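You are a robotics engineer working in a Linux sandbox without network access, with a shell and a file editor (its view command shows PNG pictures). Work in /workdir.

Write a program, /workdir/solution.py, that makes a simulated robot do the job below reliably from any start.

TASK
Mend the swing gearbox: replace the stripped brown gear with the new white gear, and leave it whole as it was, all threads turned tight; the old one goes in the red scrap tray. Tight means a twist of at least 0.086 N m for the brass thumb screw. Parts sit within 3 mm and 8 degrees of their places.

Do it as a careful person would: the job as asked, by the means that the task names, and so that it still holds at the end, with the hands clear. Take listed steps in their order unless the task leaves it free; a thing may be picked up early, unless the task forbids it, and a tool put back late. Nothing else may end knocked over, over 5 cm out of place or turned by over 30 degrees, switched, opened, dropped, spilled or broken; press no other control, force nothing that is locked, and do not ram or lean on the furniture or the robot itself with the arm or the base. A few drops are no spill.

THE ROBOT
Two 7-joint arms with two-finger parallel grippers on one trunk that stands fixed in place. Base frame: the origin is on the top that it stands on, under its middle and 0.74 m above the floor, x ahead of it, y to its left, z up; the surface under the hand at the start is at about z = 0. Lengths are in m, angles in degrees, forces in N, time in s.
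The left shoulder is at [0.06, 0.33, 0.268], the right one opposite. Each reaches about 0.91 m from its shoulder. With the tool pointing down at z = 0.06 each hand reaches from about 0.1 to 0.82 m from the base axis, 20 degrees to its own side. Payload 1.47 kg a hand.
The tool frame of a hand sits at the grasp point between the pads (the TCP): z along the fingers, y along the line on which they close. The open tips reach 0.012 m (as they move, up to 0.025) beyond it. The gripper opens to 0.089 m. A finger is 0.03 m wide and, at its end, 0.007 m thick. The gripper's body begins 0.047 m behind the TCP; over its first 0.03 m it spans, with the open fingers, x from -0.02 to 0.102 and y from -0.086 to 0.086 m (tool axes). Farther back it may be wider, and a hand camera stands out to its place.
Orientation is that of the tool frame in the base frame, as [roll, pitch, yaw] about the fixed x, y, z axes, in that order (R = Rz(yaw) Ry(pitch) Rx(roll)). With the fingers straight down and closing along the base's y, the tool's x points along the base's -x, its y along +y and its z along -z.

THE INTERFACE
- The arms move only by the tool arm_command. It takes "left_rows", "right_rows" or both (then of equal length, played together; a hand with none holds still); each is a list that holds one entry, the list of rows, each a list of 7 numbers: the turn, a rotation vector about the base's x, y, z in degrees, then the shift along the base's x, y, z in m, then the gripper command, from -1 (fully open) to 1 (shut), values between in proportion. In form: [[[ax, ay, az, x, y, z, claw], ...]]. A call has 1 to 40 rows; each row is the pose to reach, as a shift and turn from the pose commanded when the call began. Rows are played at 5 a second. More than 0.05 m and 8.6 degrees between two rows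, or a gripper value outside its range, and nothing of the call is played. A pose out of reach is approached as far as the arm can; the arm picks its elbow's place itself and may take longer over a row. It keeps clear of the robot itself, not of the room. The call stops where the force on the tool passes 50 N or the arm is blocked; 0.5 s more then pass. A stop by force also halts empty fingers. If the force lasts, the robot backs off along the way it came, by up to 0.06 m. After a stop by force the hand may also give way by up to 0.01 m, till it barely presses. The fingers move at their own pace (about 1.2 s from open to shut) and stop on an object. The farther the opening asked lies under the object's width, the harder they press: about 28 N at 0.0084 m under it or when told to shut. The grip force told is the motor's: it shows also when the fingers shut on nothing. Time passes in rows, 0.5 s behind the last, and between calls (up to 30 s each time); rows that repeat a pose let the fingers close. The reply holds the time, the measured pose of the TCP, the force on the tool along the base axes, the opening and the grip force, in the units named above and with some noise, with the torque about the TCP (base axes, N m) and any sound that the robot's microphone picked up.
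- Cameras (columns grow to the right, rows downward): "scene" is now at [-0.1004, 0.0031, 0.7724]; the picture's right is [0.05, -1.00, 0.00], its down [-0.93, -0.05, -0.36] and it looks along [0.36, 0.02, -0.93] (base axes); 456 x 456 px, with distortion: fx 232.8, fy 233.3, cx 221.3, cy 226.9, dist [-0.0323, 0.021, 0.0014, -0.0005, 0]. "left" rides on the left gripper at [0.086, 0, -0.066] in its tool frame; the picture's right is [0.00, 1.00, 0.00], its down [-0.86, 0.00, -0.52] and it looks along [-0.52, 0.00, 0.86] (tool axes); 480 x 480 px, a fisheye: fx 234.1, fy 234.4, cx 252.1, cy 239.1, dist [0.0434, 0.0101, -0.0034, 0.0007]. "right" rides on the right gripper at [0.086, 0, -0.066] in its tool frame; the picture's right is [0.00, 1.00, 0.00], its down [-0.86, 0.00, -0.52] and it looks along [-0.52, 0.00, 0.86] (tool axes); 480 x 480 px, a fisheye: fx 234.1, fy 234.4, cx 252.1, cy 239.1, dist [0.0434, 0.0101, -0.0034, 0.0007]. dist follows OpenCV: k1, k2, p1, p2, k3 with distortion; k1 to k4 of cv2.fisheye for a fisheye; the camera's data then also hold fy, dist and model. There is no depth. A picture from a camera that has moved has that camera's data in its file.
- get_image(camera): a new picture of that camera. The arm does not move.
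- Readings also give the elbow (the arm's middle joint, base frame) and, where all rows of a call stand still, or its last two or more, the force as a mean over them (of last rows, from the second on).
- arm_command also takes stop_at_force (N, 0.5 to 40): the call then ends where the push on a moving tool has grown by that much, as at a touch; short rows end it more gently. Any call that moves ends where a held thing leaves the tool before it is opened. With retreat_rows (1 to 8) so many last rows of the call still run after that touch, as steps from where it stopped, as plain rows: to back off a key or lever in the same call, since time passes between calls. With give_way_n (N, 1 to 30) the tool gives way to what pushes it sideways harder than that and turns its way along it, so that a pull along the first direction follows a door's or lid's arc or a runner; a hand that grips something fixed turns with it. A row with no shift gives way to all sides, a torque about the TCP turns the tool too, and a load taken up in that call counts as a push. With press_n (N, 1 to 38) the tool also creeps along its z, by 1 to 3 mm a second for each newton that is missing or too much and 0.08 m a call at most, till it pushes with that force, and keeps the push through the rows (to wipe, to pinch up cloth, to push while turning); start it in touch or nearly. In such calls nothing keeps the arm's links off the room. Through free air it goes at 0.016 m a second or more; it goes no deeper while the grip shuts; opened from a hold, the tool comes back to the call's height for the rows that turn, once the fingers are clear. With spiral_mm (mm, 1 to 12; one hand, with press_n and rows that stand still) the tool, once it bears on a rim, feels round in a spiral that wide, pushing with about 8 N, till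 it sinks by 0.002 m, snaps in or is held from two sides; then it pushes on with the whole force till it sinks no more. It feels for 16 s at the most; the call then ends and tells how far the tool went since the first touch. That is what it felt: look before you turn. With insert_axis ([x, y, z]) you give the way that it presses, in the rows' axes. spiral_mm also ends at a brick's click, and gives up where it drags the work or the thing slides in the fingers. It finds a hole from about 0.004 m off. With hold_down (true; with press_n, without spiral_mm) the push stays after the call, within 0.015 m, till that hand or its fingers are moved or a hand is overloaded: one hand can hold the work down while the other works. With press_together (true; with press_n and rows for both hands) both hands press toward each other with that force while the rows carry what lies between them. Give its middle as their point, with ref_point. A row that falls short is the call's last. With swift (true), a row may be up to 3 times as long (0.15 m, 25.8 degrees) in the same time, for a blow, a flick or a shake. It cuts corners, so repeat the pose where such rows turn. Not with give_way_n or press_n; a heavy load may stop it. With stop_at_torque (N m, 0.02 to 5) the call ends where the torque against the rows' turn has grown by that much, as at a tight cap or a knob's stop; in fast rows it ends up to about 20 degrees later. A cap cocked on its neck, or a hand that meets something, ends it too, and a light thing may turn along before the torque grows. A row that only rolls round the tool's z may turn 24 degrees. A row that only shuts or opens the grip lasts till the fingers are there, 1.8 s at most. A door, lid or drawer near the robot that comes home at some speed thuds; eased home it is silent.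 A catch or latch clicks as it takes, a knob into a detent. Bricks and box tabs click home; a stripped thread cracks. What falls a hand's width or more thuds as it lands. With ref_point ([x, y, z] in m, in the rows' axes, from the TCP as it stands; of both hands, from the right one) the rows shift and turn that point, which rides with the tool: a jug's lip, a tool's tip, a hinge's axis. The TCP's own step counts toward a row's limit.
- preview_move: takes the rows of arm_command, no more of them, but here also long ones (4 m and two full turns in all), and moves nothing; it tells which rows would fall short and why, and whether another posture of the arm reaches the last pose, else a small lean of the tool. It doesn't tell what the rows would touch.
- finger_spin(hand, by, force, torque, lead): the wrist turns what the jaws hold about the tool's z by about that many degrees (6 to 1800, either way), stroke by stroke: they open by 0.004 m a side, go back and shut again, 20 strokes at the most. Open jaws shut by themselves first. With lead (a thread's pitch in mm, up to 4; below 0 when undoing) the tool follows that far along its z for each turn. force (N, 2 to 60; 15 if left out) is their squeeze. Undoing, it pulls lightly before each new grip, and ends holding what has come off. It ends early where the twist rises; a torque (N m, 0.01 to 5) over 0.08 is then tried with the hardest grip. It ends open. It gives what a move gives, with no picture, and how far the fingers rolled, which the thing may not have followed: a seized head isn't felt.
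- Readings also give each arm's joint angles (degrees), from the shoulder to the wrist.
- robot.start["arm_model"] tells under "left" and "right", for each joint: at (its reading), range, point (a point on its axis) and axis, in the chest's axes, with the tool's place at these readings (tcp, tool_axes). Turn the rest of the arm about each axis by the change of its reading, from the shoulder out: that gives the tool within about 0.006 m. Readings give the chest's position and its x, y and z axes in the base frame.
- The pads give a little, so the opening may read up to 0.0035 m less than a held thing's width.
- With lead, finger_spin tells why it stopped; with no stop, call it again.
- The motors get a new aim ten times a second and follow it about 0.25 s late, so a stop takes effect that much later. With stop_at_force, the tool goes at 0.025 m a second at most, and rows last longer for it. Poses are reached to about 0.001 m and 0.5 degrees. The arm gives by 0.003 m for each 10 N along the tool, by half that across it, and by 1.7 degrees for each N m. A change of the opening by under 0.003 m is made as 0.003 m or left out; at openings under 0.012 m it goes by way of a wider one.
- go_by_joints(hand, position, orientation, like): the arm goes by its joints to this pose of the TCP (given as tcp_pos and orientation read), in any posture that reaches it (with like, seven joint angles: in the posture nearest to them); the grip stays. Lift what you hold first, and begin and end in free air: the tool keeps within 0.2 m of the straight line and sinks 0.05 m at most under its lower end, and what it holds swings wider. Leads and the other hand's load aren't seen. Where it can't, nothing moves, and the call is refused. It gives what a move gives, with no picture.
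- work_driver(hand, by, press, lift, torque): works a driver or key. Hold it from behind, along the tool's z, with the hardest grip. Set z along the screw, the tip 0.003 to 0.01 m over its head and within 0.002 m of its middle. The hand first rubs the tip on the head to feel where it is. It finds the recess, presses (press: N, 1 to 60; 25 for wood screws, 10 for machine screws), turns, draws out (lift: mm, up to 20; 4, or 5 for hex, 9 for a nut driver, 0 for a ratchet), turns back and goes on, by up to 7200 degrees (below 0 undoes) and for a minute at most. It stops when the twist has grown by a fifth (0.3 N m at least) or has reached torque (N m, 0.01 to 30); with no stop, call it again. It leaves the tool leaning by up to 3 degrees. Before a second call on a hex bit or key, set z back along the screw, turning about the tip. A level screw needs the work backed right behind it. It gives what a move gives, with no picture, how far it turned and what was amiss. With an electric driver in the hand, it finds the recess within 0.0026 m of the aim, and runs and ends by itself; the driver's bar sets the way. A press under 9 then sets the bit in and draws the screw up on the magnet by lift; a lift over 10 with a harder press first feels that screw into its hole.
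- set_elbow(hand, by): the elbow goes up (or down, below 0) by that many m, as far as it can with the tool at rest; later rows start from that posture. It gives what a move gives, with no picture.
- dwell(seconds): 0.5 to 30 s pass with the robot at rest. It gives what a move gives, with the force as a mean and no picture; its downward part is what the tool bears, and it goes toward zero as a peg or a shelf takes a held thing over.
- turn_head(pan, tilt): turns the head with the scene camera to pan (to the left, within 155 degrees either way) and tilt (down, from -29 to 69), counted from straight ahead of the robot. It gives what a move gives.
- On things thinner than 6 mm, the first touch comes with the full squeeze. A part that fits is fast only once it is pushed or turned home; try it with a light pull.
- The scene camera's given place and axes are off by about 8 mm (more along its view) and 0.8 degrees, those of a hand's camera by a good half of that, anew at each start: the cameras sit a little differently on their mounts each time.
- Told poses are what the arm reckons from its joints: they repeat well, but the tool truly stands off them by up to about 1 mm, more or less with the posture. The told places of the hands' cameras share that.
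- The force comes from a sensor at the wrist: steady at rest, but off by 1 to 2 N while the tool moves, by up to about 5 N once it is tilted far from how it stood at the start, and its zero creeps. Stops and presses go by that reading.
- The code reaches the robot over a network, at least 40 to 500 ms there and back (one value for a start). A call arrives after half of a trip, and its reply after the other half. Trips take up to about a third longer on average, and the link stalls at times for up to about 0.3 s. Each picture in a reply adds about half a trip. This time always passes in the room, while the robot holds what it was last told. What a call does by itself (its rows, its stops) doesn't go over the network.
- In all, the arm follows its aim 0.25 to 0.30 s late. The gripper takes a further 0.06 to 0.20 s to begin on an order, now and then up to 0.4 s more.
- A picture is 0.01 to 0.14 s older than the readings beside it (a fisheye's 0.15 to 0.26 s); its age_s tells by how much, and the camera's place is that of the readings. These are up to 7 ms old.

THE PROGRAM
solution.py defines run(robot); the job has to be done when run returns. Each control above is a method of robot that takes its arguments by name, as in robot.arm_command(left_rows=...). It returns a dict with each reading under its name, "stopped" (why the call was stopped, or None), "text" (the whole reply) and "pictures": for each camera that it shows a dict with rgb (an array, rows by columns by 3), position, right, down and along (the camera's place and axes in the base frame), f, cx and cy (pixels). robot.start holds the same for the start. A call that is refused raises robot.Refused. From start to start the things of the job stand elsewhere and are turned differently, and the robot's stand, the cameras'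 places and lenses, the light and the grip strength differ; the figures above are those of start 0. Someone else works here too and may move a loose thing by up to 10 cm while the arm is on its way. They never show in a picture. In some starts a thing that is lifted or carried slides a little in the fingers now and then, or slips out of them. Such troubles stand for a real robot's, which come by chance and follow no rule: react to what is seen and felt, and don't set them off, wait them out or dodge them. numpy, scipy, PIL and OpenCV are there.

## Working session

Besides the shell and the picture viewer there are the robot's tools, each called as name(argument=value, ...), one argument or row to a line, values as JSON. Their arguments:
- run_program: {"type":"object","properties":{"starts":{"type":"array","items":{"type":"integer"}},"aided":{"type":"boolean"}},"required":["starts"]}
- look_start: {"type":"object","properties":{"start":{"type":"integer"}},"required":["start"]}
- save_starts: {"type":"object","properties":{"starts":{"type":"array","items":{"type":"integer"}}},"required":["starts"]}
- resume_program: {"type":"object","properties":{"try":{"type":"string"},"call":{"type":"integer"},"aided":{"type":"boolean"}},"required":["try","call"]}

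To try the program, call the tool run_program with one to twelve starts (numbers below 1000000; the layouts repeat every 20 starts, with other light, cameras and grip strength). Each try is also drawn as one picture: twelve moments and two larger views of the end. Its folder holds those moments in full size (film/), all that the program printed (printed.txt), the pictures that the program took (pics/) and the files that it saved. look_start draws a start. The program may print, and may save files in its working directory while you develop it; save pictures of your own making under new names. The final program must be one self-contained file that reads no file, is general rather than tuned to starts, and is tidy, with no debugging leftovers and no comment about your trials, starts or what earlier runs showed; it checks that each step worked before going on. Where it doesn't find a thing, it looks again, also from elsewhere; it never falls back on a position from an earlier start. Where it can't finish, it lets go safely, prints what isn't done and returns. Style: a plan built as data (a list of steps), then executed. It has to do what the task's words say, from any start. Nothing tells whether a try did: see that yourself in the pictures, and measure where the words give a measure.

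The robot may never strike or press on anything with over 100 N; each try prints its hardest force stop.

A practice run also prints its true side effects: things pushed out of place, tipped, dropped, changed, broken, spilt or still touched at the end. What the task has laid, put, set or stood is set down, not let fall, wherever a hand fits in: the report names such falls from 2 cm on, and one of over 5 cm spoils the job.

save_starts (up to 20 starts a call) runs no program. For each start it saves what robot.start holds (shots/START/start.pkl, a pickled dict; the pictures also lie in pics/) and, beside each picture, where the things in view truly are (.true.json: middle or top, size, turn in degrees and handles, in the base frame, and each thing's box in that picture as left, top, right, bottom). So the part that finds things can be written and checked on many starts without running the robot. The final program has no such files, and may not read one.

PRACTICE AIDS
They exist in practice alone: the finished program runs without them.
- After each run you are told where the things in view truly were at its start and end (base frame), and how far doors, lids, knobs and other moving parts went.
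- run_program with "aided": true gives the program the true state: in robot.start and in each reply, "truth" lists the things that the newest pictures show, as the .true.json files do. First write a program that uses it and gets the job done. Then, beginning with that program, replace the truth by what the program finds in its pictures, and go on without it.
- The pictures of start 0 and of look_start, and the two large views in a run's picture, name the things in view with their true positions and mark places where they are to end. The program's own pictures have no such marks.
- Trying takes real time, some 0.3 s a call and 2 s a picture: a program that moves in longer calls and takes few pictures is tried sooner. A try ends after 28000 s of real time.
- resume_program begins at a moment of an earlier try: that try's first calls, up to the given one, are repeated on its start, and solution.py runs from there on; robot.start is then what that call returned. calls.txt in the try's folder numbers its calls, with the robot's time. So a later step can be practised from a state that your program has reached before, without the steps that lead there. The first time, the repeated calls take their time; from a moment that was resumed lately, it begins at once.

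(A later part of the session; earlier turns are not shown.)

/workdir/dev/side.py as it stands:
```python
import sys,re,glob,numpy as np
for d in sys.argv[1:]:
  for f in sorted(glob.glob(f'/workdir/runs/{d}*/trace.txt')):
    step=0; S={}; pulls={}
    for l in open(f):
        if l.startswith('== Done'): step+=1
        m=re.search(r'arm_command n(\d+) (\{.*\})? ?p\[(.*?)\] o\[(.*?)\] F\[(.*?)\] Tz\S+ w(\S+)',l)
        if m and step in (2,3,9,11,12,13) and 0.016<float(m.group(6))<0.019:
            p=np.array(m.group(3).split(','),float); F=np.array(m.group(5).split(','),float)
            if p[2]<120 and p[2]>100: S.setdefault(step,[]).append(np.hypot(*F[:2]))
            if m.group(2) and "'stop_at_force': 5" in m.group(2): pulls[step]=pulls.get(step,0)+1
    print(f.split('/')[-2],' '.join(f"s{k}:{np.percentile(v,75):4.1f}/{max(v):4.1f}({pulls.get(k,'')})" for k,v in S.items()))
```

```bash
cd /workdir; python3 dev/side.py 020; grep -H "DROP" runs/020*/trace.txt | sed 's/runs.020_//; s/.trace.txt//' | cut -c1-170; for s in 26 23; do echo "#### $s"; grep -B14 -A3 "fell short" runs/020_start$s/trace.txt | grep -v "look$" | cut -c1-230; done
```

```text
020_start20 s2: 2.9/ 4.4(9) s3: 1.7/ 3.1(4) s9: 1.2/ 1.7(1) s11: 1.1/ 4.1(1) s12: 2.2/ 4.1() s13: 1.1/ 2.9()
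020_start21 s2: 1.8/ 3.8(2) s3: 1.1/ 4.3(2) s9: 2.3/ 4.2(1) s11: 2.3/ 4.0(1) s12: 1.6/ 3.9() s13: 1.4/ 5.2()
020_start23 s2: 2.2/ 3.9(2) s3: 1.4/ 2.8(2)
020_start26 s2: 1.8/ 5.1(2) s3: 1.3/ 3.4(2) s9: 1.4/ 3.1(1)
020_start27 s2: 2.5/ 3.5(2) s3: 1.9/ 3.3(2) s9: 3.0/ 3.7(1) s11: 1.6/ 4.0(1) s12: 2.2/ 3.5() s13: 1.8/ 3.3()
020_start29 s2: 2.0/ 3.8(4)
020_start30 s2: 0.8/ 1.5(2) s3: 0.9/ 3.0(2) s9: 2.0/ 4.5(1) s11: 2.5/ 3.8(1) s12: 2.4/ 4.1() s13: 2.7/ 6.5()
020_start33 s2: 1.3/ 2.9(2)
020_start34 s2: 2.1/ 3.4(2) s3: 2.0/ 4.0(2) s9: 2.3/ 5.7(1) s11: 3.5/ 6.7(1) s12: 2.9/ 5.3() s13: 2.3/ 3.7()
020_start35 s2: 1.1/ 3.4(2) s3: 2.1/ 5.9(2) s9: 3.5/ 4.1(1) s11: 2.3/ 4.8(1) s12: 1.9/ 3.8() s13: 1.6/ 3.7()
020_start36 s2: 1.2/ 2.6(2) s3: 0.8/ 4.1(2) s9: 5.4/ 5.9(1) s11: 4.8/ 7.9(1) s12: 3.2/ 6.1() s13: 3.4/ 5.5()
020_start37 s2: 1.8/ 3.4(2) s3: 1.0/ 3.5(1) s9: 2.0/ 3.5(1) s11: 2.8/ 3.8(1) s12: 2.6/ 4.5() s13: 2.3/ 3.2()
start20:== DROP near screw from [335.0, -296.0, 118.0] rel [12.0, -176.0, 118.0] -> [([335.0, -296.0, 14.0], 0), ([363.0, -120.0, 81.0], 0)]
start20:== DROP far screw from [367.0, -315.0, 90.0] rel [44.0, -195.0, 90.0] -> [([373.0, -337.0, 24.0], 0), ([364.0, -249.0, 14.0], 180)]
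start21:== DROP near screw from [345.0, -202.0, 106.0] rel [21.0, -183.0, 106.0] -> [([346.0, -203.0, 14.0], 0), ([363.0, -20.0, 84.0], 0)]
start23:== DROP white gear from [351.0, -106.0, 120.0] rel [27.0, 13.0, 120.0] -> [([407.0, -185.0, 11.0], 109)]
start26:== DROP near screw from [299.0, -268.0, 120.0] rel [26.0, -198.0, 120.0] -> [([281.0, -275.0, 7.0], 67), ([313.0, -70.0, 84.0], 0)]
start27:== DROP near screw from [253.0, -137.0, 118.0] rel [-21.0, -67.0, 118.0] -> [([253.0, -137.0, 14.0], 0), ([313.0, -70.0, 81.0], 0)]
start29:== DROP near screw from [290.0, -143.0, 118.0] rel [-33.0, -23.0, 118.0] -> [([56.0, -8.0, 9.0], 90), ([363.0, -120.0, 81.0], 0)]
start30:== DROP far screw from [367.0, -311.0, 90.0] rel [44.0, -192.0, 90.0] -> [([368.0, -333.0, 24.0], 0), ([367.0, -254.0, 14.0], 180)]
start33:== DROP near screw from [289.0, -44.0, 118.0] rel [-34.0, -24.0, 118.0] -> [([198.0, 550.0, 9.0], 90), ([363.0, -20.0, 81.0], 0)]
start34:== DROP far screw from [367.0, -331.0, 90.0] rel [44.0, -211.0, 90.0] -> [([369.0, -333.0, 24.0], 0), ([353.0, -326.0, 32.0], 180)]
start35:== DROP near screw from [291.0, -44.0, 118.0] rel [-33.0, -23.0, 118.0] -> [([182.0, -50.0, 7.0], 67), ([363.0, -20.0, 81.0], 0)]
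start35:== DROP near screw from [367.0, -236.0, 74.0] rel [44.0, -216.0, 74.0] -> [([368.0, -233.0, 24.0], 0), ([363.0, -20.0, 84.0], 0)]
start36:== DROP knob from [287.0, -43.0, 121.0] rel [-37.0, -24.0, 121.0] -> [([71.0, -17.0, 10.0], 90)]
start37:== DROP near screw from [300.0, -279.0, 103.0] rel [-23.0, -60.0, 103.0] -> [([300.0, -279.0, 14.0], 0), ([363.0, -220.0, 81.0], 0)]
start37:== DROP far screw from [365.0, -384.0, 118.0] rel [42.0, -164.0, 118.0] -> [([368.0, -476.0, 24.0], 0), ([365.0, -383.0, 14.0], 0)]
start37:== DROP near screw from [346.0, -409.0, 104.0] rel [23.0, -189.0, 104.0] -> [([323.0, -339.0, 9.0], 90), ([363.0, -220.0, 84.0], 0)]
start37:== DROP knob from [328.0, -227.0, 121.0] rel [5.0, -7.0, 121.0] -> [([477.0, -269.0, 10.0], 90)]
#### 26
  find near screw fallen merit 2.15 at [374.2, -201.1, 1.6] lean 67 heading -65.8 ERR [0.5, -0.9, 0.1] true yaw -4.0 tilt 68
  choose_grip (0.0s) ('near screw', [387.1, -229.7, 29.0], [-65.8, -52.0], 0.018, 'seat')
   [388] t620.5 arm_command n1  p[386.7, -229.6, 79.0] o[-180.0, -52.0, 114.0] F[0.5, 1.1, -0.7] Tz0.1 w0.0277 
   [389] t623.8 arm_command n13 {'stop_at_force': 4} p[387.3, -229.7, 29.3] o[179.9, -52.0, 114.2] F[0.6, 1.0, -0.7] Tz0.13 w0.0277 
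   [390] t625.4 arm_command n2  p[387.4, -229.7, 29.3] o[179.9, -52.0, 114.2] F[0.8, 1.0, -0.6] Tz0.14 w0.0176 
  memorise (0.0s) ('near screw', [-2.4, -0.0, 41.9], 'seems', [-0.4, -0.4], -66.1, 'ERR [0.7, -0.9, 0.5] true yaw -4.0 tilt 68')
   [392] preview FAILS [[0.387, -0.23, 0.16, -65.818, -52.0], [0.233, -0.057, 0.16, -89.905, 15.0], [0.233, -0.057, 0.13, -89.905, 15.0], [0.233, -0.057, 0.111, -89.905, 15.0]]
   [393] preview FAILS [[0.387, -0.23, 0.16, -65.818, -52.0], [0.236, -0.057, 0.16, -104.905, 15.0], [0.236, -0.057, 0.13, -104.905, 15.0], [0.236, -0.057, 0.111, -104.905, 15.0]]
   [394] preview FAILS [[0.387, -0.23, 0.16, -65.818, -52.0], [0.229, -0.058, 0.16, -74.905, 15.0], [0.229, -0.058, 0.13, -74.905, 15.0], [0.229, -0.058, 0.111, -74.905, 15.0]]
   [395] preview FAILS [[0.387, -0.23, 0.16, -65.818, -52.0], [0.226, -0.059, 0.16, -59.905, 15.0], [0.226, -0.059, 0.13, -59.905, 15.0], [0.226, -0.059, 0.111, -59.905, 15.0]]
  choose_place (0.5s) ('seat', ([223.4, -60.9, 111.3], [-44.9, 15.0]))
   [397] t630.4 arm_command n17  p[387.1, -229.7, 159.6] o[179.9, -51.9, 114.1] F[1.0, 0.9, -0.8] Tz0.16 w0.0176 
   [398] t632.6 arm_command n10  p[271.7, -112.5, 160.3] o[179.9, -5.4, 128.6] F[0.0, 0.0, -0.3] Tz0.01 w0.0176 
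== Mishap: the arm fell short.
== Stopped: row 1 steps farther than a row can; nothing moved.
== Not done: put the near screw in; start the near screw's thread; tighten the near screw; tighten the far screw; put the knob on; press the knob home; check the work.
   [399] preview FAILS [[0.223, -0.061, 0.16, -44.905, 15.0], [0.318, -0.356, 0.16, -89.905, 0.0], [0.318, -0.356, 0.13, -89.905, 0.0]]
#### 23
   [297] t561.2 arm_command n2  p[308.4, -235.2, 99.8] o[-180.0, 0.1, 72.9] F[-0.7, 0.1, 0.6] Tz0.02 w0.0344 
   [298] t562.2 arm_command n1  p[307.8, -234.8, 84.5] o[-180.0, 0.1, 72.8] F[-0.5, 0.5, 0.6] Tz0.01 w0.0344 
  find white gear fallen merit 2.16 at [306.1, -240.5, 15.1] lean 109 heading -107.2 ERR [-0.3, -0.7, -0.1] true yaw 12.0 tilt 109
  choose_grip (3.8s) ('white gear', [307.5, -235.9, 34.8], [-107.2, 0.0], 0.025, 'handy')
   [301] t569.1 arm_command n1  p[308.1, -235.9, 84.6] o[-180.0, 0.1, 72.8] F[-0.7, 0.2, 0.9] Tz0.01 w0.0344 
   [302] t572.5 arm_command n13 {'stop_at_force': 4} p[307.4, -236.2, 34.8] o[-179.8, -0.4, 72.9] F[-0.5, 0.1, 0.6] Tz0.01 w0.0344 
   [303] t574.1 arm_command n2  p[307.8, -236.2, 35.1] o[-179.9, -0.4, 72.8] F[-0.7, 0.0, 1.2] Tz0.01 w0.0252 
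  memorise (0.0s) ('white gear', [-4.7, 0.0, 20.0], 'seems', [0.0, 0.2], -107.6, 'ERR [-0.6, -0.5, -0.1] true yaw 12.0 tilt 109')
  choose_place (0.1s) ('handy', ([335.0, -250.2, 29.6], [-195.4, -42.0]))
   [306] t579.1 arm_command n17  p[307.2, -236.3, 165.1] o[179.9, 0.1, 72.8] F[-0.6, 0.4, 0.3] Tz0.0 w0.0252 
   [307] t583.2 arm_command n14  p[334.6, -249.5, 164.1] o[179.8, -42.2, -15.3] F[0.4, 0.0, 1.5] Tz-0.01 w0.0252 
   [308] t585.2 arm_command n15  p[334.7, -250.3, 123.8] o[-179.7, -42.0, -15.7] F[0.5, -0.1, 1.7] Tz0.0 w0.0252 
== Mishap: the arm fell short.
== Stopped: row 1 steps farther than a row can; nothing moved.
== Not done: fit the white gear; put the cover on; put the far screw in; start the far screw's thread; put the near screw in; start the near screw's thread; tighten the near screw; tighten the far screw; put the knob on; press the
  choose_place (0.0s) ('mat', None)
```

```bash
cd /workdir; ls; wc -l src/*.py; cat src/00_head.py src/40_arm.py
```

```text
dev
pics
runs
shots
solution.py
src
start0
v
  103 src/00_head.py
  116 src/10_shapes.py
  135 src/15_things.py
  210 src/20_view.py
  302 src/30_bench.py
  154 src/40_arm.py
  267 src/50_planner.py
  432 src/60_mender.py
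   41 src/70_plan.py
 1760 total
"""Mend the swing gearbox: swap the stripped brown gear for the new white one.

The right arm does the job. Its hand camera finds every thing by laying the outline of a
simple solid model on the edges in the picture. Lengths are in m, angles in degrees and
poses are 4 x 4 matrices in the robot's base frame.
"""
from contextlib import suppress
from dataclasses import dataclass, replace
from functools import cached_property, lru_cache
from itertools import islice, product, takewhile

import cv2
import numpy as np
from scipy import ndimage
from scipy.spatial.transform import Rotation


class Trouble(Exception):
    """A step could not be done."""


class Mishap(Trouble):
    """Something went wrong that another try may put right."""


# ---------------------------------------------------------------------------- poses

def shift(x=0.0, y=0.0, z=0.0):
    pose = np.eye(4)
    pose[:3, 3] = x, y, z
    return pose


def turn(x=0.0, y=0.0, z=0.0):
    """The pose that turns by this rotation vector."""
    pose = np.eye(4)
    pose[:3, :3] = cv2.Rodrigues(np.radians([x, y, z]))[0]
    return pose


def inverse(pose):
    return np.linalg.inv(pose)


def carried(pose, points):
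    """Points of a frame, given in the frame that the pose is counted in."""
    return np.asarray(points, float) @ pose[:3, :3].T + pose[:3, 3]


def turn_between(a, b):
    """The rotation vector, about the base's axes, that leads from pose a to pose b."""
    return Rotation.from_matrix(b[:3, :3] @ a[:3, :3].T).as_rotvec(degrees=True)


def heading(pose):
    """Where the pose's x axis points, seen from above."""
    return float(np.degrees(np.arctan2(pose[1, 0], pose[0, 0])))


def lean(pose):
    """The angle between the pose's z axis and straight up."""
    return float(np.degrees(np.arccos(np.clip(pose[2, 2], -1, 1))))


def azimuth_of(pose):
    """Where the pose's z axis leans to, seen from above."""
    return heading(pose @ turn(y=-90))


def apart(a, b):
    """The distance between two poses, seen from above."""
    return float(np.linalg.norm(a[:2, 3] - b[:2, 3]))


def wrapped(angle):
    return (angle + 180.0) % 360.0 - 180.0


def tool(stance):
    """The tool's pose for a stance (x, y, z, yaw, tilt).

    The fingers point down and the camera rides behind them, facing yaw. A tilt above 0 lowers the camera.
    """
    return shift(*stance[:3]) @ turn(z=stance[3]) @ turn(y=180.0 - stance[4])


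def raised(stance, by):
    return stance + np.array([0, 0, by, 0, 0])


def facing(stance, yaw):
    return np.array([*stance[:3], yaw, stance[4]])


def between(a, b, step, angle=7.5):
    """Even steps from stance a, which is left out, to stance b."""
    count = max(1, int(np.ceil(max(np.linalg.norm((b - a)[:3]) / step, np.linalg.norm((b - a)[3:]) / angle))))
    return [a + (b - a) * (index + 1) / count for index in range(count)]


def ramp(value, low, high):
    return np.clip((value - low) / (high - low), 0, 1)



# ---------------------------------------------------------------------------- the arm

HOME = np.array([0.3, -0.2, 0.27, -90.0, 0.0])
HOME_JOINTS = [28, -40, 0, 145, 0, 70, -60]
LEFT_PARK = np.array([0.22, 0.5, 0.35])
WRIST = 0.247  # behind the TCP


def within_reach(stance):
    """The stance with its yaw counted within the wrist's range, or None if the arm can't take it."""
    wrist = carried(tool(stance), [0, 0, -WRIST]) - SHOULDER
    middle = np.degrees(np.arctan2(wrist[1], wrist[0])) - 180
    off = wrapped(stance[3] - middle)
    return facing(stance, middle + off) if 0.175 < np.linalg.norm(wrist) < 0.68 and abs(off) < 155 else None


def is_roomy(stance):
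    """Whether the hand stands so well out from the robot's own body that the arm is sure of room for itself."""
    wrist = carried(tool(stance), [0, 0, -WRIST])
    return min(stance[0], wrist[0]) > 0.15 and np.linalg.norm(wrist - SHOULDER * [[1, 1, 1], [1, -1, 1]], axis=1).min() > 0.26


class Arm:
    """The right arm, moved from stance to stance."""

    def __init__(self, robot):
        self.robot, self.reply = robot, robot.start
        self.mount = inverse(self.pose) @ camera_pose(robot.start["pictures"]["right"])
        self.camera_error = np.eye(4)
        self.opening = WIDEST
        self.sounds = ""
        self.aim = HOME
        self._take_stock()

    @property
    def pose(self):
        pose = shift(*self.reply["right_tcp_pos"])
        pose[:3, :3] = Rotation.from_euler("xyz", self.reply["right_orientation"], degrees=True).as_matrix()
        return pose

    @property
    def width(self):
        return self.reply["right_grip_width"]

    def _call(self, name, **arguments):
        self.reply = getattr(self.robot, name)(**arguments)
        self.sounds += str(self.reply.get("heard") or "")

    def _take_stock(self):
        """Counts on from where the tool is measured to be."""
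        self.commanded = self.pose
        yaw = self.aim[3] + wrapped(heading(self.pose @ turn(z=90)) - 90 - self.aim[3])
        self.aim = np.array([*self.pose[:3, 3], yaw, self.aim[4]])

    def _rows(self, stances, openings):
        rows, last = [], np.zeros(3)
        for stance, opening in zip(stances, openings):
            short = turn_between(self.commanded, tool(stance))
            long = short * (1 - 360 / max(np.linalg.norm(short), 1e-9))
            last = short if np.linalg.norm(short - last) < np.linalg.norm(long - last) else long
            rows.append(np.r_[last, stance[:3] - self.commanded[:3, 3], 1 - 2 * opening / WIDEST].tolist())
        return [rows]

    def make_ready(self):
        """Parks the left hand and brings the right one over the bench."""
        way = between(np.zeros(5), np.r_[LEFT_PARK - self.reply["left_tcp_pos"], 0, 0], 0.03)
        self._call("arm_command", left_rows=[[[0, 0, 0, *step[:3].tolist(), -1] for step in way]])
        angles = Rotation.from_matrix(tool(HOME)[:3, :3]).as_euler("xyz", degrees=True)
        self._call("go_by_joints", hand="right", position=HOME[:3].tolist(), orientation=angles.tolist(), like=HOME_JOINTS)
        self.aim = HOME
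        self._take_stock()

    def look(self):
        picture = self.robot.get_image(camera="right")["pictures"]["right"]
        return View(picture, self.width, self.mount, self.camera_error)

    def can_follow(self, corners):
        """Whether the robot reckons that it reaches all these stances in turn."""
        way = [stance for a, b in zip([self.aim, *corners], corners) for stance in between(a, b, 0.3, 80)]
        reply = self.robot.preview_move(right_rows=self._rows(way, [self.opening] * len(way)))
        return "every row is in reach" in reply["text"]

    def play(self, stances, openings=None, **options):
        """One call through these stances. Tells whether it was stopped."""
        openings = openings or [self.opening] * len(stances)
        self._call("arm_command", right_rows=self._rows(stances, openings), **options)
        self.aim, self.commanded, self.opening = stances[-1], tool(stances[-1]), openings[-1]
        if self.reply["stopped"] or "press_n" in options:
            self._take_stock()
        return bool(self.reply["stopped"])

    def go(self, stance, step=0.03, **options):
        """A straight move through free air. What it falls short by is made up for in the next one."""
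        way = between(self.aim, stance, step)
        if any(self.play(way[first:first + 20], **options) for first in range(0, len(way), 20)):
            return True
        short = np.clip((self.pose[:3, 3] - stance[:3]) / 2, -0.0007, 0.0007)
        self.commanded = shift(*self.pose[:3, 3] - short - stance[:3]) @ tool(stance)
        self.commanded[:3, :3] = (turn(*turn_between(tool(stance), self.pose) / 2) @ tool(stance))[:3, :3]
        return False

    def is_at(self, stance, within):
        turned = np.linalg.norm(turn_between(self.pose, tool(stance)))
        return turned < 3 and np.linalg.norm(self.pose[:3, 3] - stance[:3]) < within

    def settle(self, stance):
        for _ in range(4):
            if np.allclose(self.aim, stance) and apart(self.pose, tool(stance)) < 0.0003 or self.go(stance, 0.005):
                return

    def lower(self, stance, step=0.002, force=3):
        """Feels its way down to a stance. Tells whether something bore it up on the way."""
        stopped_at = np.inf
        while self.go(stance, step, stop_at_force=force):
            if stopped_at - self.aim[2] < 0.0007:
                return True
            stopped_at, step = self.aim[2], 0.001
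        return False

    def give_way(self):
        """Lets the next moves give way to the sideways push that the tool feels now."""
        push = np.clip(self.reply["right_wrist_force"][:2], -6, 6)
        self.commanded = shift(*-0.00013 * push) @ self.commanded

    def is_held_down(self):
        """A light pull on what the fingers hold. If it gives, the hand stays up."""
        start, height = self.aim, self.pose[2, 3]
        self.play(between(start, raised(start, 0.004), 0.001), stop_at_force=5)
        if self.pose[2, 3] - height > 0.0025:
            return False
        self.play([start])
        return True

    def set_fingers(self, opening):
        self._call("arm_command", right_rows=[[[0, 0, 0, 0, 0, 0, 1 - 2 * opening / WIDEST]] * 2])
        self.opening = opening
        if self.reply["stopped"]:
            self._take_stock()

    def press(self, force, rows=2, **options):
        """Presses straight down where it stands. With a spiral, tells whether that found a way in."""
        self._take_stock()
        self.commanded = tool(self.aim)
        self.play([self.aim] * rows, press_n=force, **options)
        return "it sank" in self.reply["text"]

    def twist(self, torque):
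        """Turns the screw between the fingers on with the hardest grip. Tells whether the twist rose to the torque."""
        self._call("finger_spin", hand="right", by=90, force=60, torque=torque, lead=1000 * PITCH)
        self._take_stock()
        self.opening = self.width
        return "rose to the torque" in self.reply["text"]
```

```bash
cd /workdir; cat src/50_planner.py
```

```text
# ---------------------------------------------------------------------------- choosing grips, places and ways

HOVER = 0.05          # above a grip, for the last look
CLEARANCE = 0.015     # around the hand and its load on the way
LOWEST_WAY = 0.05     # over all loose things, wherever they are
SWINGS = sorted(range(-165, 181, 15), key=abs)
TILTS = (0, -8, 8, -15, 15, -25, 25, 32, -35, -45, -52, -58)
ASIDES = (0, 0.005, -0.005, 0.008, -0.008, 0.0105, -0.0105)

# The leans at which a part may be let go, for each kind of goal. A part that can't be stood up at once is
# laid on its side for a new grip: "handy" so that the next grip can stand it up, "side" any way round.
LEANS = {"seat": (0,), "block": (0,), "mat": (0, 10, 20), "tray": (0, 90, 109, 180),
         "handy": (67, 90, 100, 110, 120), "side": (67, 90, 100, 110, 120), "upturned": (180,)}


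@dataclass
class Grip:
    part: Thing
    hold: Hold
    stance: np.ndarray        # at which the part is taken
    held: np.ndarray          # the part's pose in the tool frame
    seems: np.ndarray = None  # how far off that the camera shows it

    def _fit(self, view, placed, start, spread, reaches):
        hand = view.to_camera @ view.tool
        return fit_outline([view], lambda values, _: [(self.part.kind.shape, hand @ placed(values))], start, spread, reaches)

    def _spun(self, angle):
        return self.held @ turn(z=0 if self.part.kind.round else angle)

    def close_at(self, pose):
        """Takes in the tool's true pose as the fingers close. Only across the pads do they centre the part."""
        middle = [0, 0, self.hold.height]
        off = carried(inverse(pose) @ self.part.pose, middle) - carried(self.held, middle)
        self.held = shift(off[0], 0, off[2]) @ self.held

    def memorise(self, view):
        """Notes how the part shows between the fingers before it is lifted."""
        reaches = (4, 3, 2, 1.5, 1, 1) if self.part.kind.round else (10, 7, 5, 3, 2, 1, 1)
        fit = self._fit(view, lambda values: shift(*values[:2]) @ self._spun(values[2]), np.zeros(3), (0.001, 0.0005, 3), reaches)
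        self.seems, self.held = shift(*fit.values[:2]), self._spun(fit.values[2])

    def update(self, view):
        """Sees whether the part has since slid, tipped or spun in the fingers."""
        kind, pivot = self.part.kind, shift(z=tip_reach(self.hold.width) - self.hold.depth)

        def slid(values):
            return pivot @ turn(y=values[1]) @ inverse(pivot) @ shift(z=values[0]) @ self._spun(values[2])

        def first_look(values):
            pose = view.to_camera @ view.tool @ self.seems @ slid(values)
            outline = view.contour([(kind.shape, pose)])[0]
            if len(outline) < 20:
                return 0.0
            gap, weight = nearest_edges(view, *view.normals(outline, pose), 2)
            return float(np.mean(weight / (1 + (gap / 1.5) ** 2)))

        def refined(start, doubt):
            reaches = (3, 2, 1.5, 1, 1) if kind.round else (7, 5, 3, 2, 1, 1)
            fit = self._fit(view, lambda values: self.seems @ slid(values), start, (0.002, 2 if start[1] else 0.01, 3), reaches)
            return fit.support + colour_share(view, kind, view.tool @ self.seems @ slid(fit.values)) - doubt, fit.values

        fits = [refined(np.zeros(3), 0)]
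        for pitches, doubt in (((0,), 0.1), ((-32, -24, -16, -8, 8, 16, 24, 32), 0.3)):
            starts = [(0.001 * slide, pitch, 0) for slide in range(-10, 16) for pitch in pitches]
            fits += [refined(start, doubt) for start in sorted(starts, key=first_look)[-3:]]
        merit, values = max(fits, key=lambda fit: fit[0])
        if merit > 0.7:
            self.held = slid(values * (abs(values[0]) > 0.0006, 1, 1))


@dataclass
class Place:
    stance: np.ndarray    # at which the part is let go
    entry: float          # how far above that the part is free of shaft or hole

    @property
    def hover(self):
        return raised(self.stance, self.entry + CLEARANCE)


def lowest(bodies):
    return min(shape.points(pose)[:, 2].min() for shape, pose in bodies)


def hand_at(stance, opening, grip=None):
    """The bodies of the hand and of what it holds."""
    pose = tool(stance)
    if grip is None:
        return [(hand_shape(opening, True), pose)]
    return [(hand_shape(grip.hold.width, True), pose), (grip.part.kind.shape, pose @ grip.held)]


def grip_on(part, hold, yaw, tilt=0.0, aside=0.0):
    """The grip with the hold this far aside of the pads' middle. The pads square the part's axis to their faces."""
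    depth = min(hold.depth, 0.008 - 0.38 * abs(aside))
    pinch = shift(aside, 0, tip_reach(hold.width) - depth)
    stance = np.r_[carried(part.pose, [0, 0, hold.height]) - (tool([0, 0, 0, yaw, tilt]) @ pinch)[:3, 3], yaw, tilt]
    held = inverse(tool(stance)) @ part.pose
    squared = turn(*np.degrees(np.cross(held[:3, 2], held[:3, 2] * (1, 0, 1))))
    return Grip(part, hold, stance, pinch @ squared @ inverse(pinch) @ held)


class Planner:
    """Finds stances that the arm can take and that leave room to everything on the bench."""

    def __init__(self, bench, arm):
        self.bench, self.arm = bench, arm
        self._righting_grips = lru_cache(maxsize=None)(self._righting_grips)
        self._can_right = lru_cache(maxsize=None)(self._can_right)

    @property
    def usual_yaw(self):
        """The fingers close along the line of the screws and the camera rides over the motor."""
        return heading(self.bench.gearbox) - 90

    def is_free(self, stance, opening, grip=None):
        bodies, reached = hand_at(stance, opening, grip), within_reach(stance)
        return (reached is not None and abs(reached[3] - stance[3]) < 1 and lowest(bodies) > LOWEST_WAY
                and self.bench.room(bodies) > CLEARANCE)

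    def way(self, start, end, opening, grip=None):
        """The corners of the lowest clear way up, across and down; by the middle of the bench if need be."""
        detour = [facing(HOME, np.clip(stance[3], -300, 0)) for stance in (start, end)]
        for stances in ([start, end], [start, *detour, end]):
            for height in np.arange(max(start[2], end[2]), 0.36, 0.015):
                corners = [raised(stance, height - stance[2]) for stance in stances]
                steps = [step for a, b in zip(corners, corners[1:]) for step in between(a, b, 0.015, 12)]
                if all(self.is_free(step, opening, grip) for step in [corners[0], *steps[::-1]]):
                    return [*corners, end]
        return None

    def _has_room(self, stance, opening, part, margin):
        return stance is not None and all(self.bench.room(hand_at(raised(stance, by), opening), but=[part]) > margin
                                          for by in (0, 0.02, HOVER))

    def grips(self, part, stop):
        """All grips that suit a part's shape, clear the ground and can set it down at this stop, the plainest first."""
        kind, pose = part.kind, part.pose
        slant = np.hypot(*pose[:2, 2])
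        first = azimuth_of(pose) if slant > 0.1 else self.usual_yaw if kind.round else heading(pose) - 90
        yaws = [first + swing for swing in SWINGS if slant * abs(np.sin(np.radians(swing))) < 0.2]
        choices = product(ASIDES, TILTS, kind.holds, yaws)
        if part.nest == "seat":
            choices = [(0, 0, kind.holds[0], first)]
        for aside, tilt, hold, yaw in choices:
            grip = grip_on(part, hold, yaw, tilt, aside)
            if self._tilts(grip, stop):
                hand = hand_at(grip.stance, hold.width + 0.002)
                if lowest(hand) > 0.001 and gap_between(hand[0], part.body) > -0.0003:
                    yield grip

    def choose_grip(self, part, goal):
        """A grip and where it can take the part: to the goal, or to a stop where it can be gripped better."""
        self._righting_grips.cache_clear()
        self._can_right.cache_clear()
        stops = dict.fromkeys([goal, part.kind.stand, "mat", *(["handy", "side"] if lean(part.pose) > 45 else [])])
        for stop, margin in [*product(stops, (0.005, 0.001)), *product(stops, (-0.004,))]:
            targets = self._targets(part, stop)
            for grip in self.grips(part, stop):
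                grip.stance = within_reach(grip.stance)
                if self._has_room(grip.stance, grip.hold.opening, part, margin) and any(self._places(grip, stop, targets)):
                    there = self.way(self.arm.aim, raised(grip.stance, HOVER), grip.hold.opening)
                    if there and self.arm.can_follow([*there, grip.stance]):
                        return grip, stop
        raise Mishap(f"the hand can't get at the {part.name}")

    def choose_place(self, grip, goal):
        for place in self._places(grip, goal, self._targets(grip.part, goal)):
            there = self.way(self.arm.aim, place.hover, 0, grip)
            if there and self.arm.can_follow([*there, place.stance]):
                return place
        return None

    def _targets(self, part, goal):
        """Where the part may stand for this goal, each with the height of the way in."""
        bench = self.bench
        if goal == "seat":
            pose = bench.seat_of(part) @ shift(z=part.rise)
            return [(pose[:3, 3], (COVER_TOP if part.kind is SCREW else SHAFT_TOP) - pose[2, 3])]
        if goal == "block":
            others = [screw.pose for screw in bench.screws if screw is not part and screw.nest == "block"]
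            holes = [hole for hole in bench.holes() if all(apart(hole, other) > 0.01 for other in others)]
            return [(hole[:3, 3], BLOCK.height - hole[2, 3]) for hole in holes]
        if goal == "tray":
            return [(carried(bench.tray.pose, [x, 0, 0.004]), 0.0) for x in (0, -0.015, 0.015)]
        return [(np.append(spot, 0), 0.0) for spot in bench.bare_spots(part)]

    @staticmethod
    def _tilts(grip, goal):
        """The tilts of the tool at which the part may be let go."""
        kind = grip.part.kind
        upright = np.degrees(np.arctan2(grip.held[0, 2], grip.held[2, 2])) + 180
        if goal == "seat":
            return [wrapped(upright)] if grip.hold is kind.holds[0] and abs(wrapped(upright)) < 17 else []
        leans = [angle for angle in LEANS[goal] if goal != "mat" or angle <= kind.rights_itself]
        tilts = [wrapped(upright + sign * angle) for angle in leans for sign in ((1, -1) if angle % 180 else (1,))]
        return [tilt for tilt in tilts if min(TILTS) - 1 < tilt < max(TILTS) + 1]

    def _places(self, grip, goal, targets):
        """All places among the targets where the hand has room to let its load go."""
        part = grip.part
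        for tilt in self._tilts(grip, goal):
            hand, load = hand_at([0, 0, 0, 0, tilt], 0, grip)
            foot = load[1][:3, 3]
            if goal not in ("seat", "block"):
                foot = np.append(part.kind.middle(load[1])[:2], lowest([hand, load]))
                if lowest([load]) - foot[2] > 0.005:
                    continue
            first = self.usual_yaw if part.kind.round else heading(self.bench.gearbox) - heading(load[1])
            yaws = np.add(first, SWINGS if part.kind.round or goal != "seat" else [0])
            for yaw, (target, entry) in product(yaws, targets):
                if goal != "handy" or self._is_handy(part, tuple(target), turn(z=yaw) @ load[1]):
                    stance = within_reach(np.r_[target - carried(turn(z=yaw), foot), yaw, tilt])
                    if self._has_room(stance, grip.hold.opening, part, 0.001 if entry else 0.005):
                        yield Place(stance, entry)

    def _is_handy(self, part, spot, pose):
        """Whether a part laid down here, turned like this pose, can be stood up with the next grip, even if it rolls."""
        rests = [angle for angle in part.kind.rests if abs(angle - lean(pose)) < 31]
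        return all(self._can_right(part, spot, rest, 15 * (round(azimuth_of(pose) / 15) + roll))
                   for roll in (0, -1, 1) for rest in rests)

    def _can_right(self, part, spot, rest, azimuth):
        for grip in self._righting_grips(part, rest):
            position = carried(shift(*spot) @ turn(z=azimuth), grip.stance[:3])
            stance = within_reach(np.r_[position, grip.stance[3] + azimuth, grip.stance[4]])
            if self._has_room(stance, grip.hold.opening, part, 0.005) and is_roomy(stance):
                return True
        return False

    def _righting_grips(self, part, rest):
        """Some grips that can stand up a part which lies over the origin at this lean."""
        lying = replace(part, pose=part.kind.resting(rest), nest="loose")
        targets = self._targets(part, "mat")
        return list(islice((grip for grip in self.grips(lying, "mat") if any(self._places(grip, "mat", targets))), 6))

    def lookouts(self, thing, opening, grip):
        """Stances from which to look for a thing: around its last place first, then all over the bench."""
        last = (self.bench.gearbox if thing.pose is None else thing.pose)[:2, 3]
        others = sorted(product((0.2, 0.36), np.arange(-0.48, 0.3, 0.14)), key=lambda spot: np.linalg.norm(last - spot))
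        sides = (0, 90, -90, 45, -45, 180)
        for spot, swings in [(last, sides), (last, sides[1:]), (last, sides[2:]), *((spot, sides) for spot in others)]:
            stances = (within_reach(np.r_[carried(shift(*spot) @ turn(z=yaw), [0.05, 0, height]), yaw, 0])
                       for yaw in np.add(self.usual_yaw, swings) for height in (0.13, 0.17, 0.22))
            yield from islice((stance for stance in stances if stance is not None and self.is_free(stance, opening, grip)), 1)

    def side_views(self, part, opening):
        """Stances close over a part, from which the camera looks at it from different sides."""
        for swing in (0, 90, -90, 180, 45, -45, 135, -135):
            stances = (within_reach(np.r_[part.kind.middle(part.pose) + (0, 0, height), self.usual_yaw + swing, 0])
                       for height in (0.07, 0.1, 0.13, 0.16))
            yield from islice((stance for stance in stances if stance is not None and self.is_free(stance, opening)), 1)

    def stroke(self, stance, screw):
        """The least and the greatest yaw between which the hand can turn a screw."""
        def is_open(yaw):
            reached = within_reach(facing(stance, yaw))
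            hand = hand_at(facing(stance, yaw), SCREW.holds[0].width)
            return reached is not None and abs(reached[3] - yaw) < 1 and self.bench.room(hand, but=[screw]) > 0.002
        high = stance[3] + 5 * sum(1 for _ in takewhile(is_open, stance[3] + np.arange(5, 111, 5)))
        low = stance[3] - 5 * sum(1 for _ in takewhile(is_open, np.arange(stance[3] - 5, high - 155, -5)))
        if high - low < 30:
            raise Trouble(f"there is no room to turn the {screw.name}")
        return low, high
```

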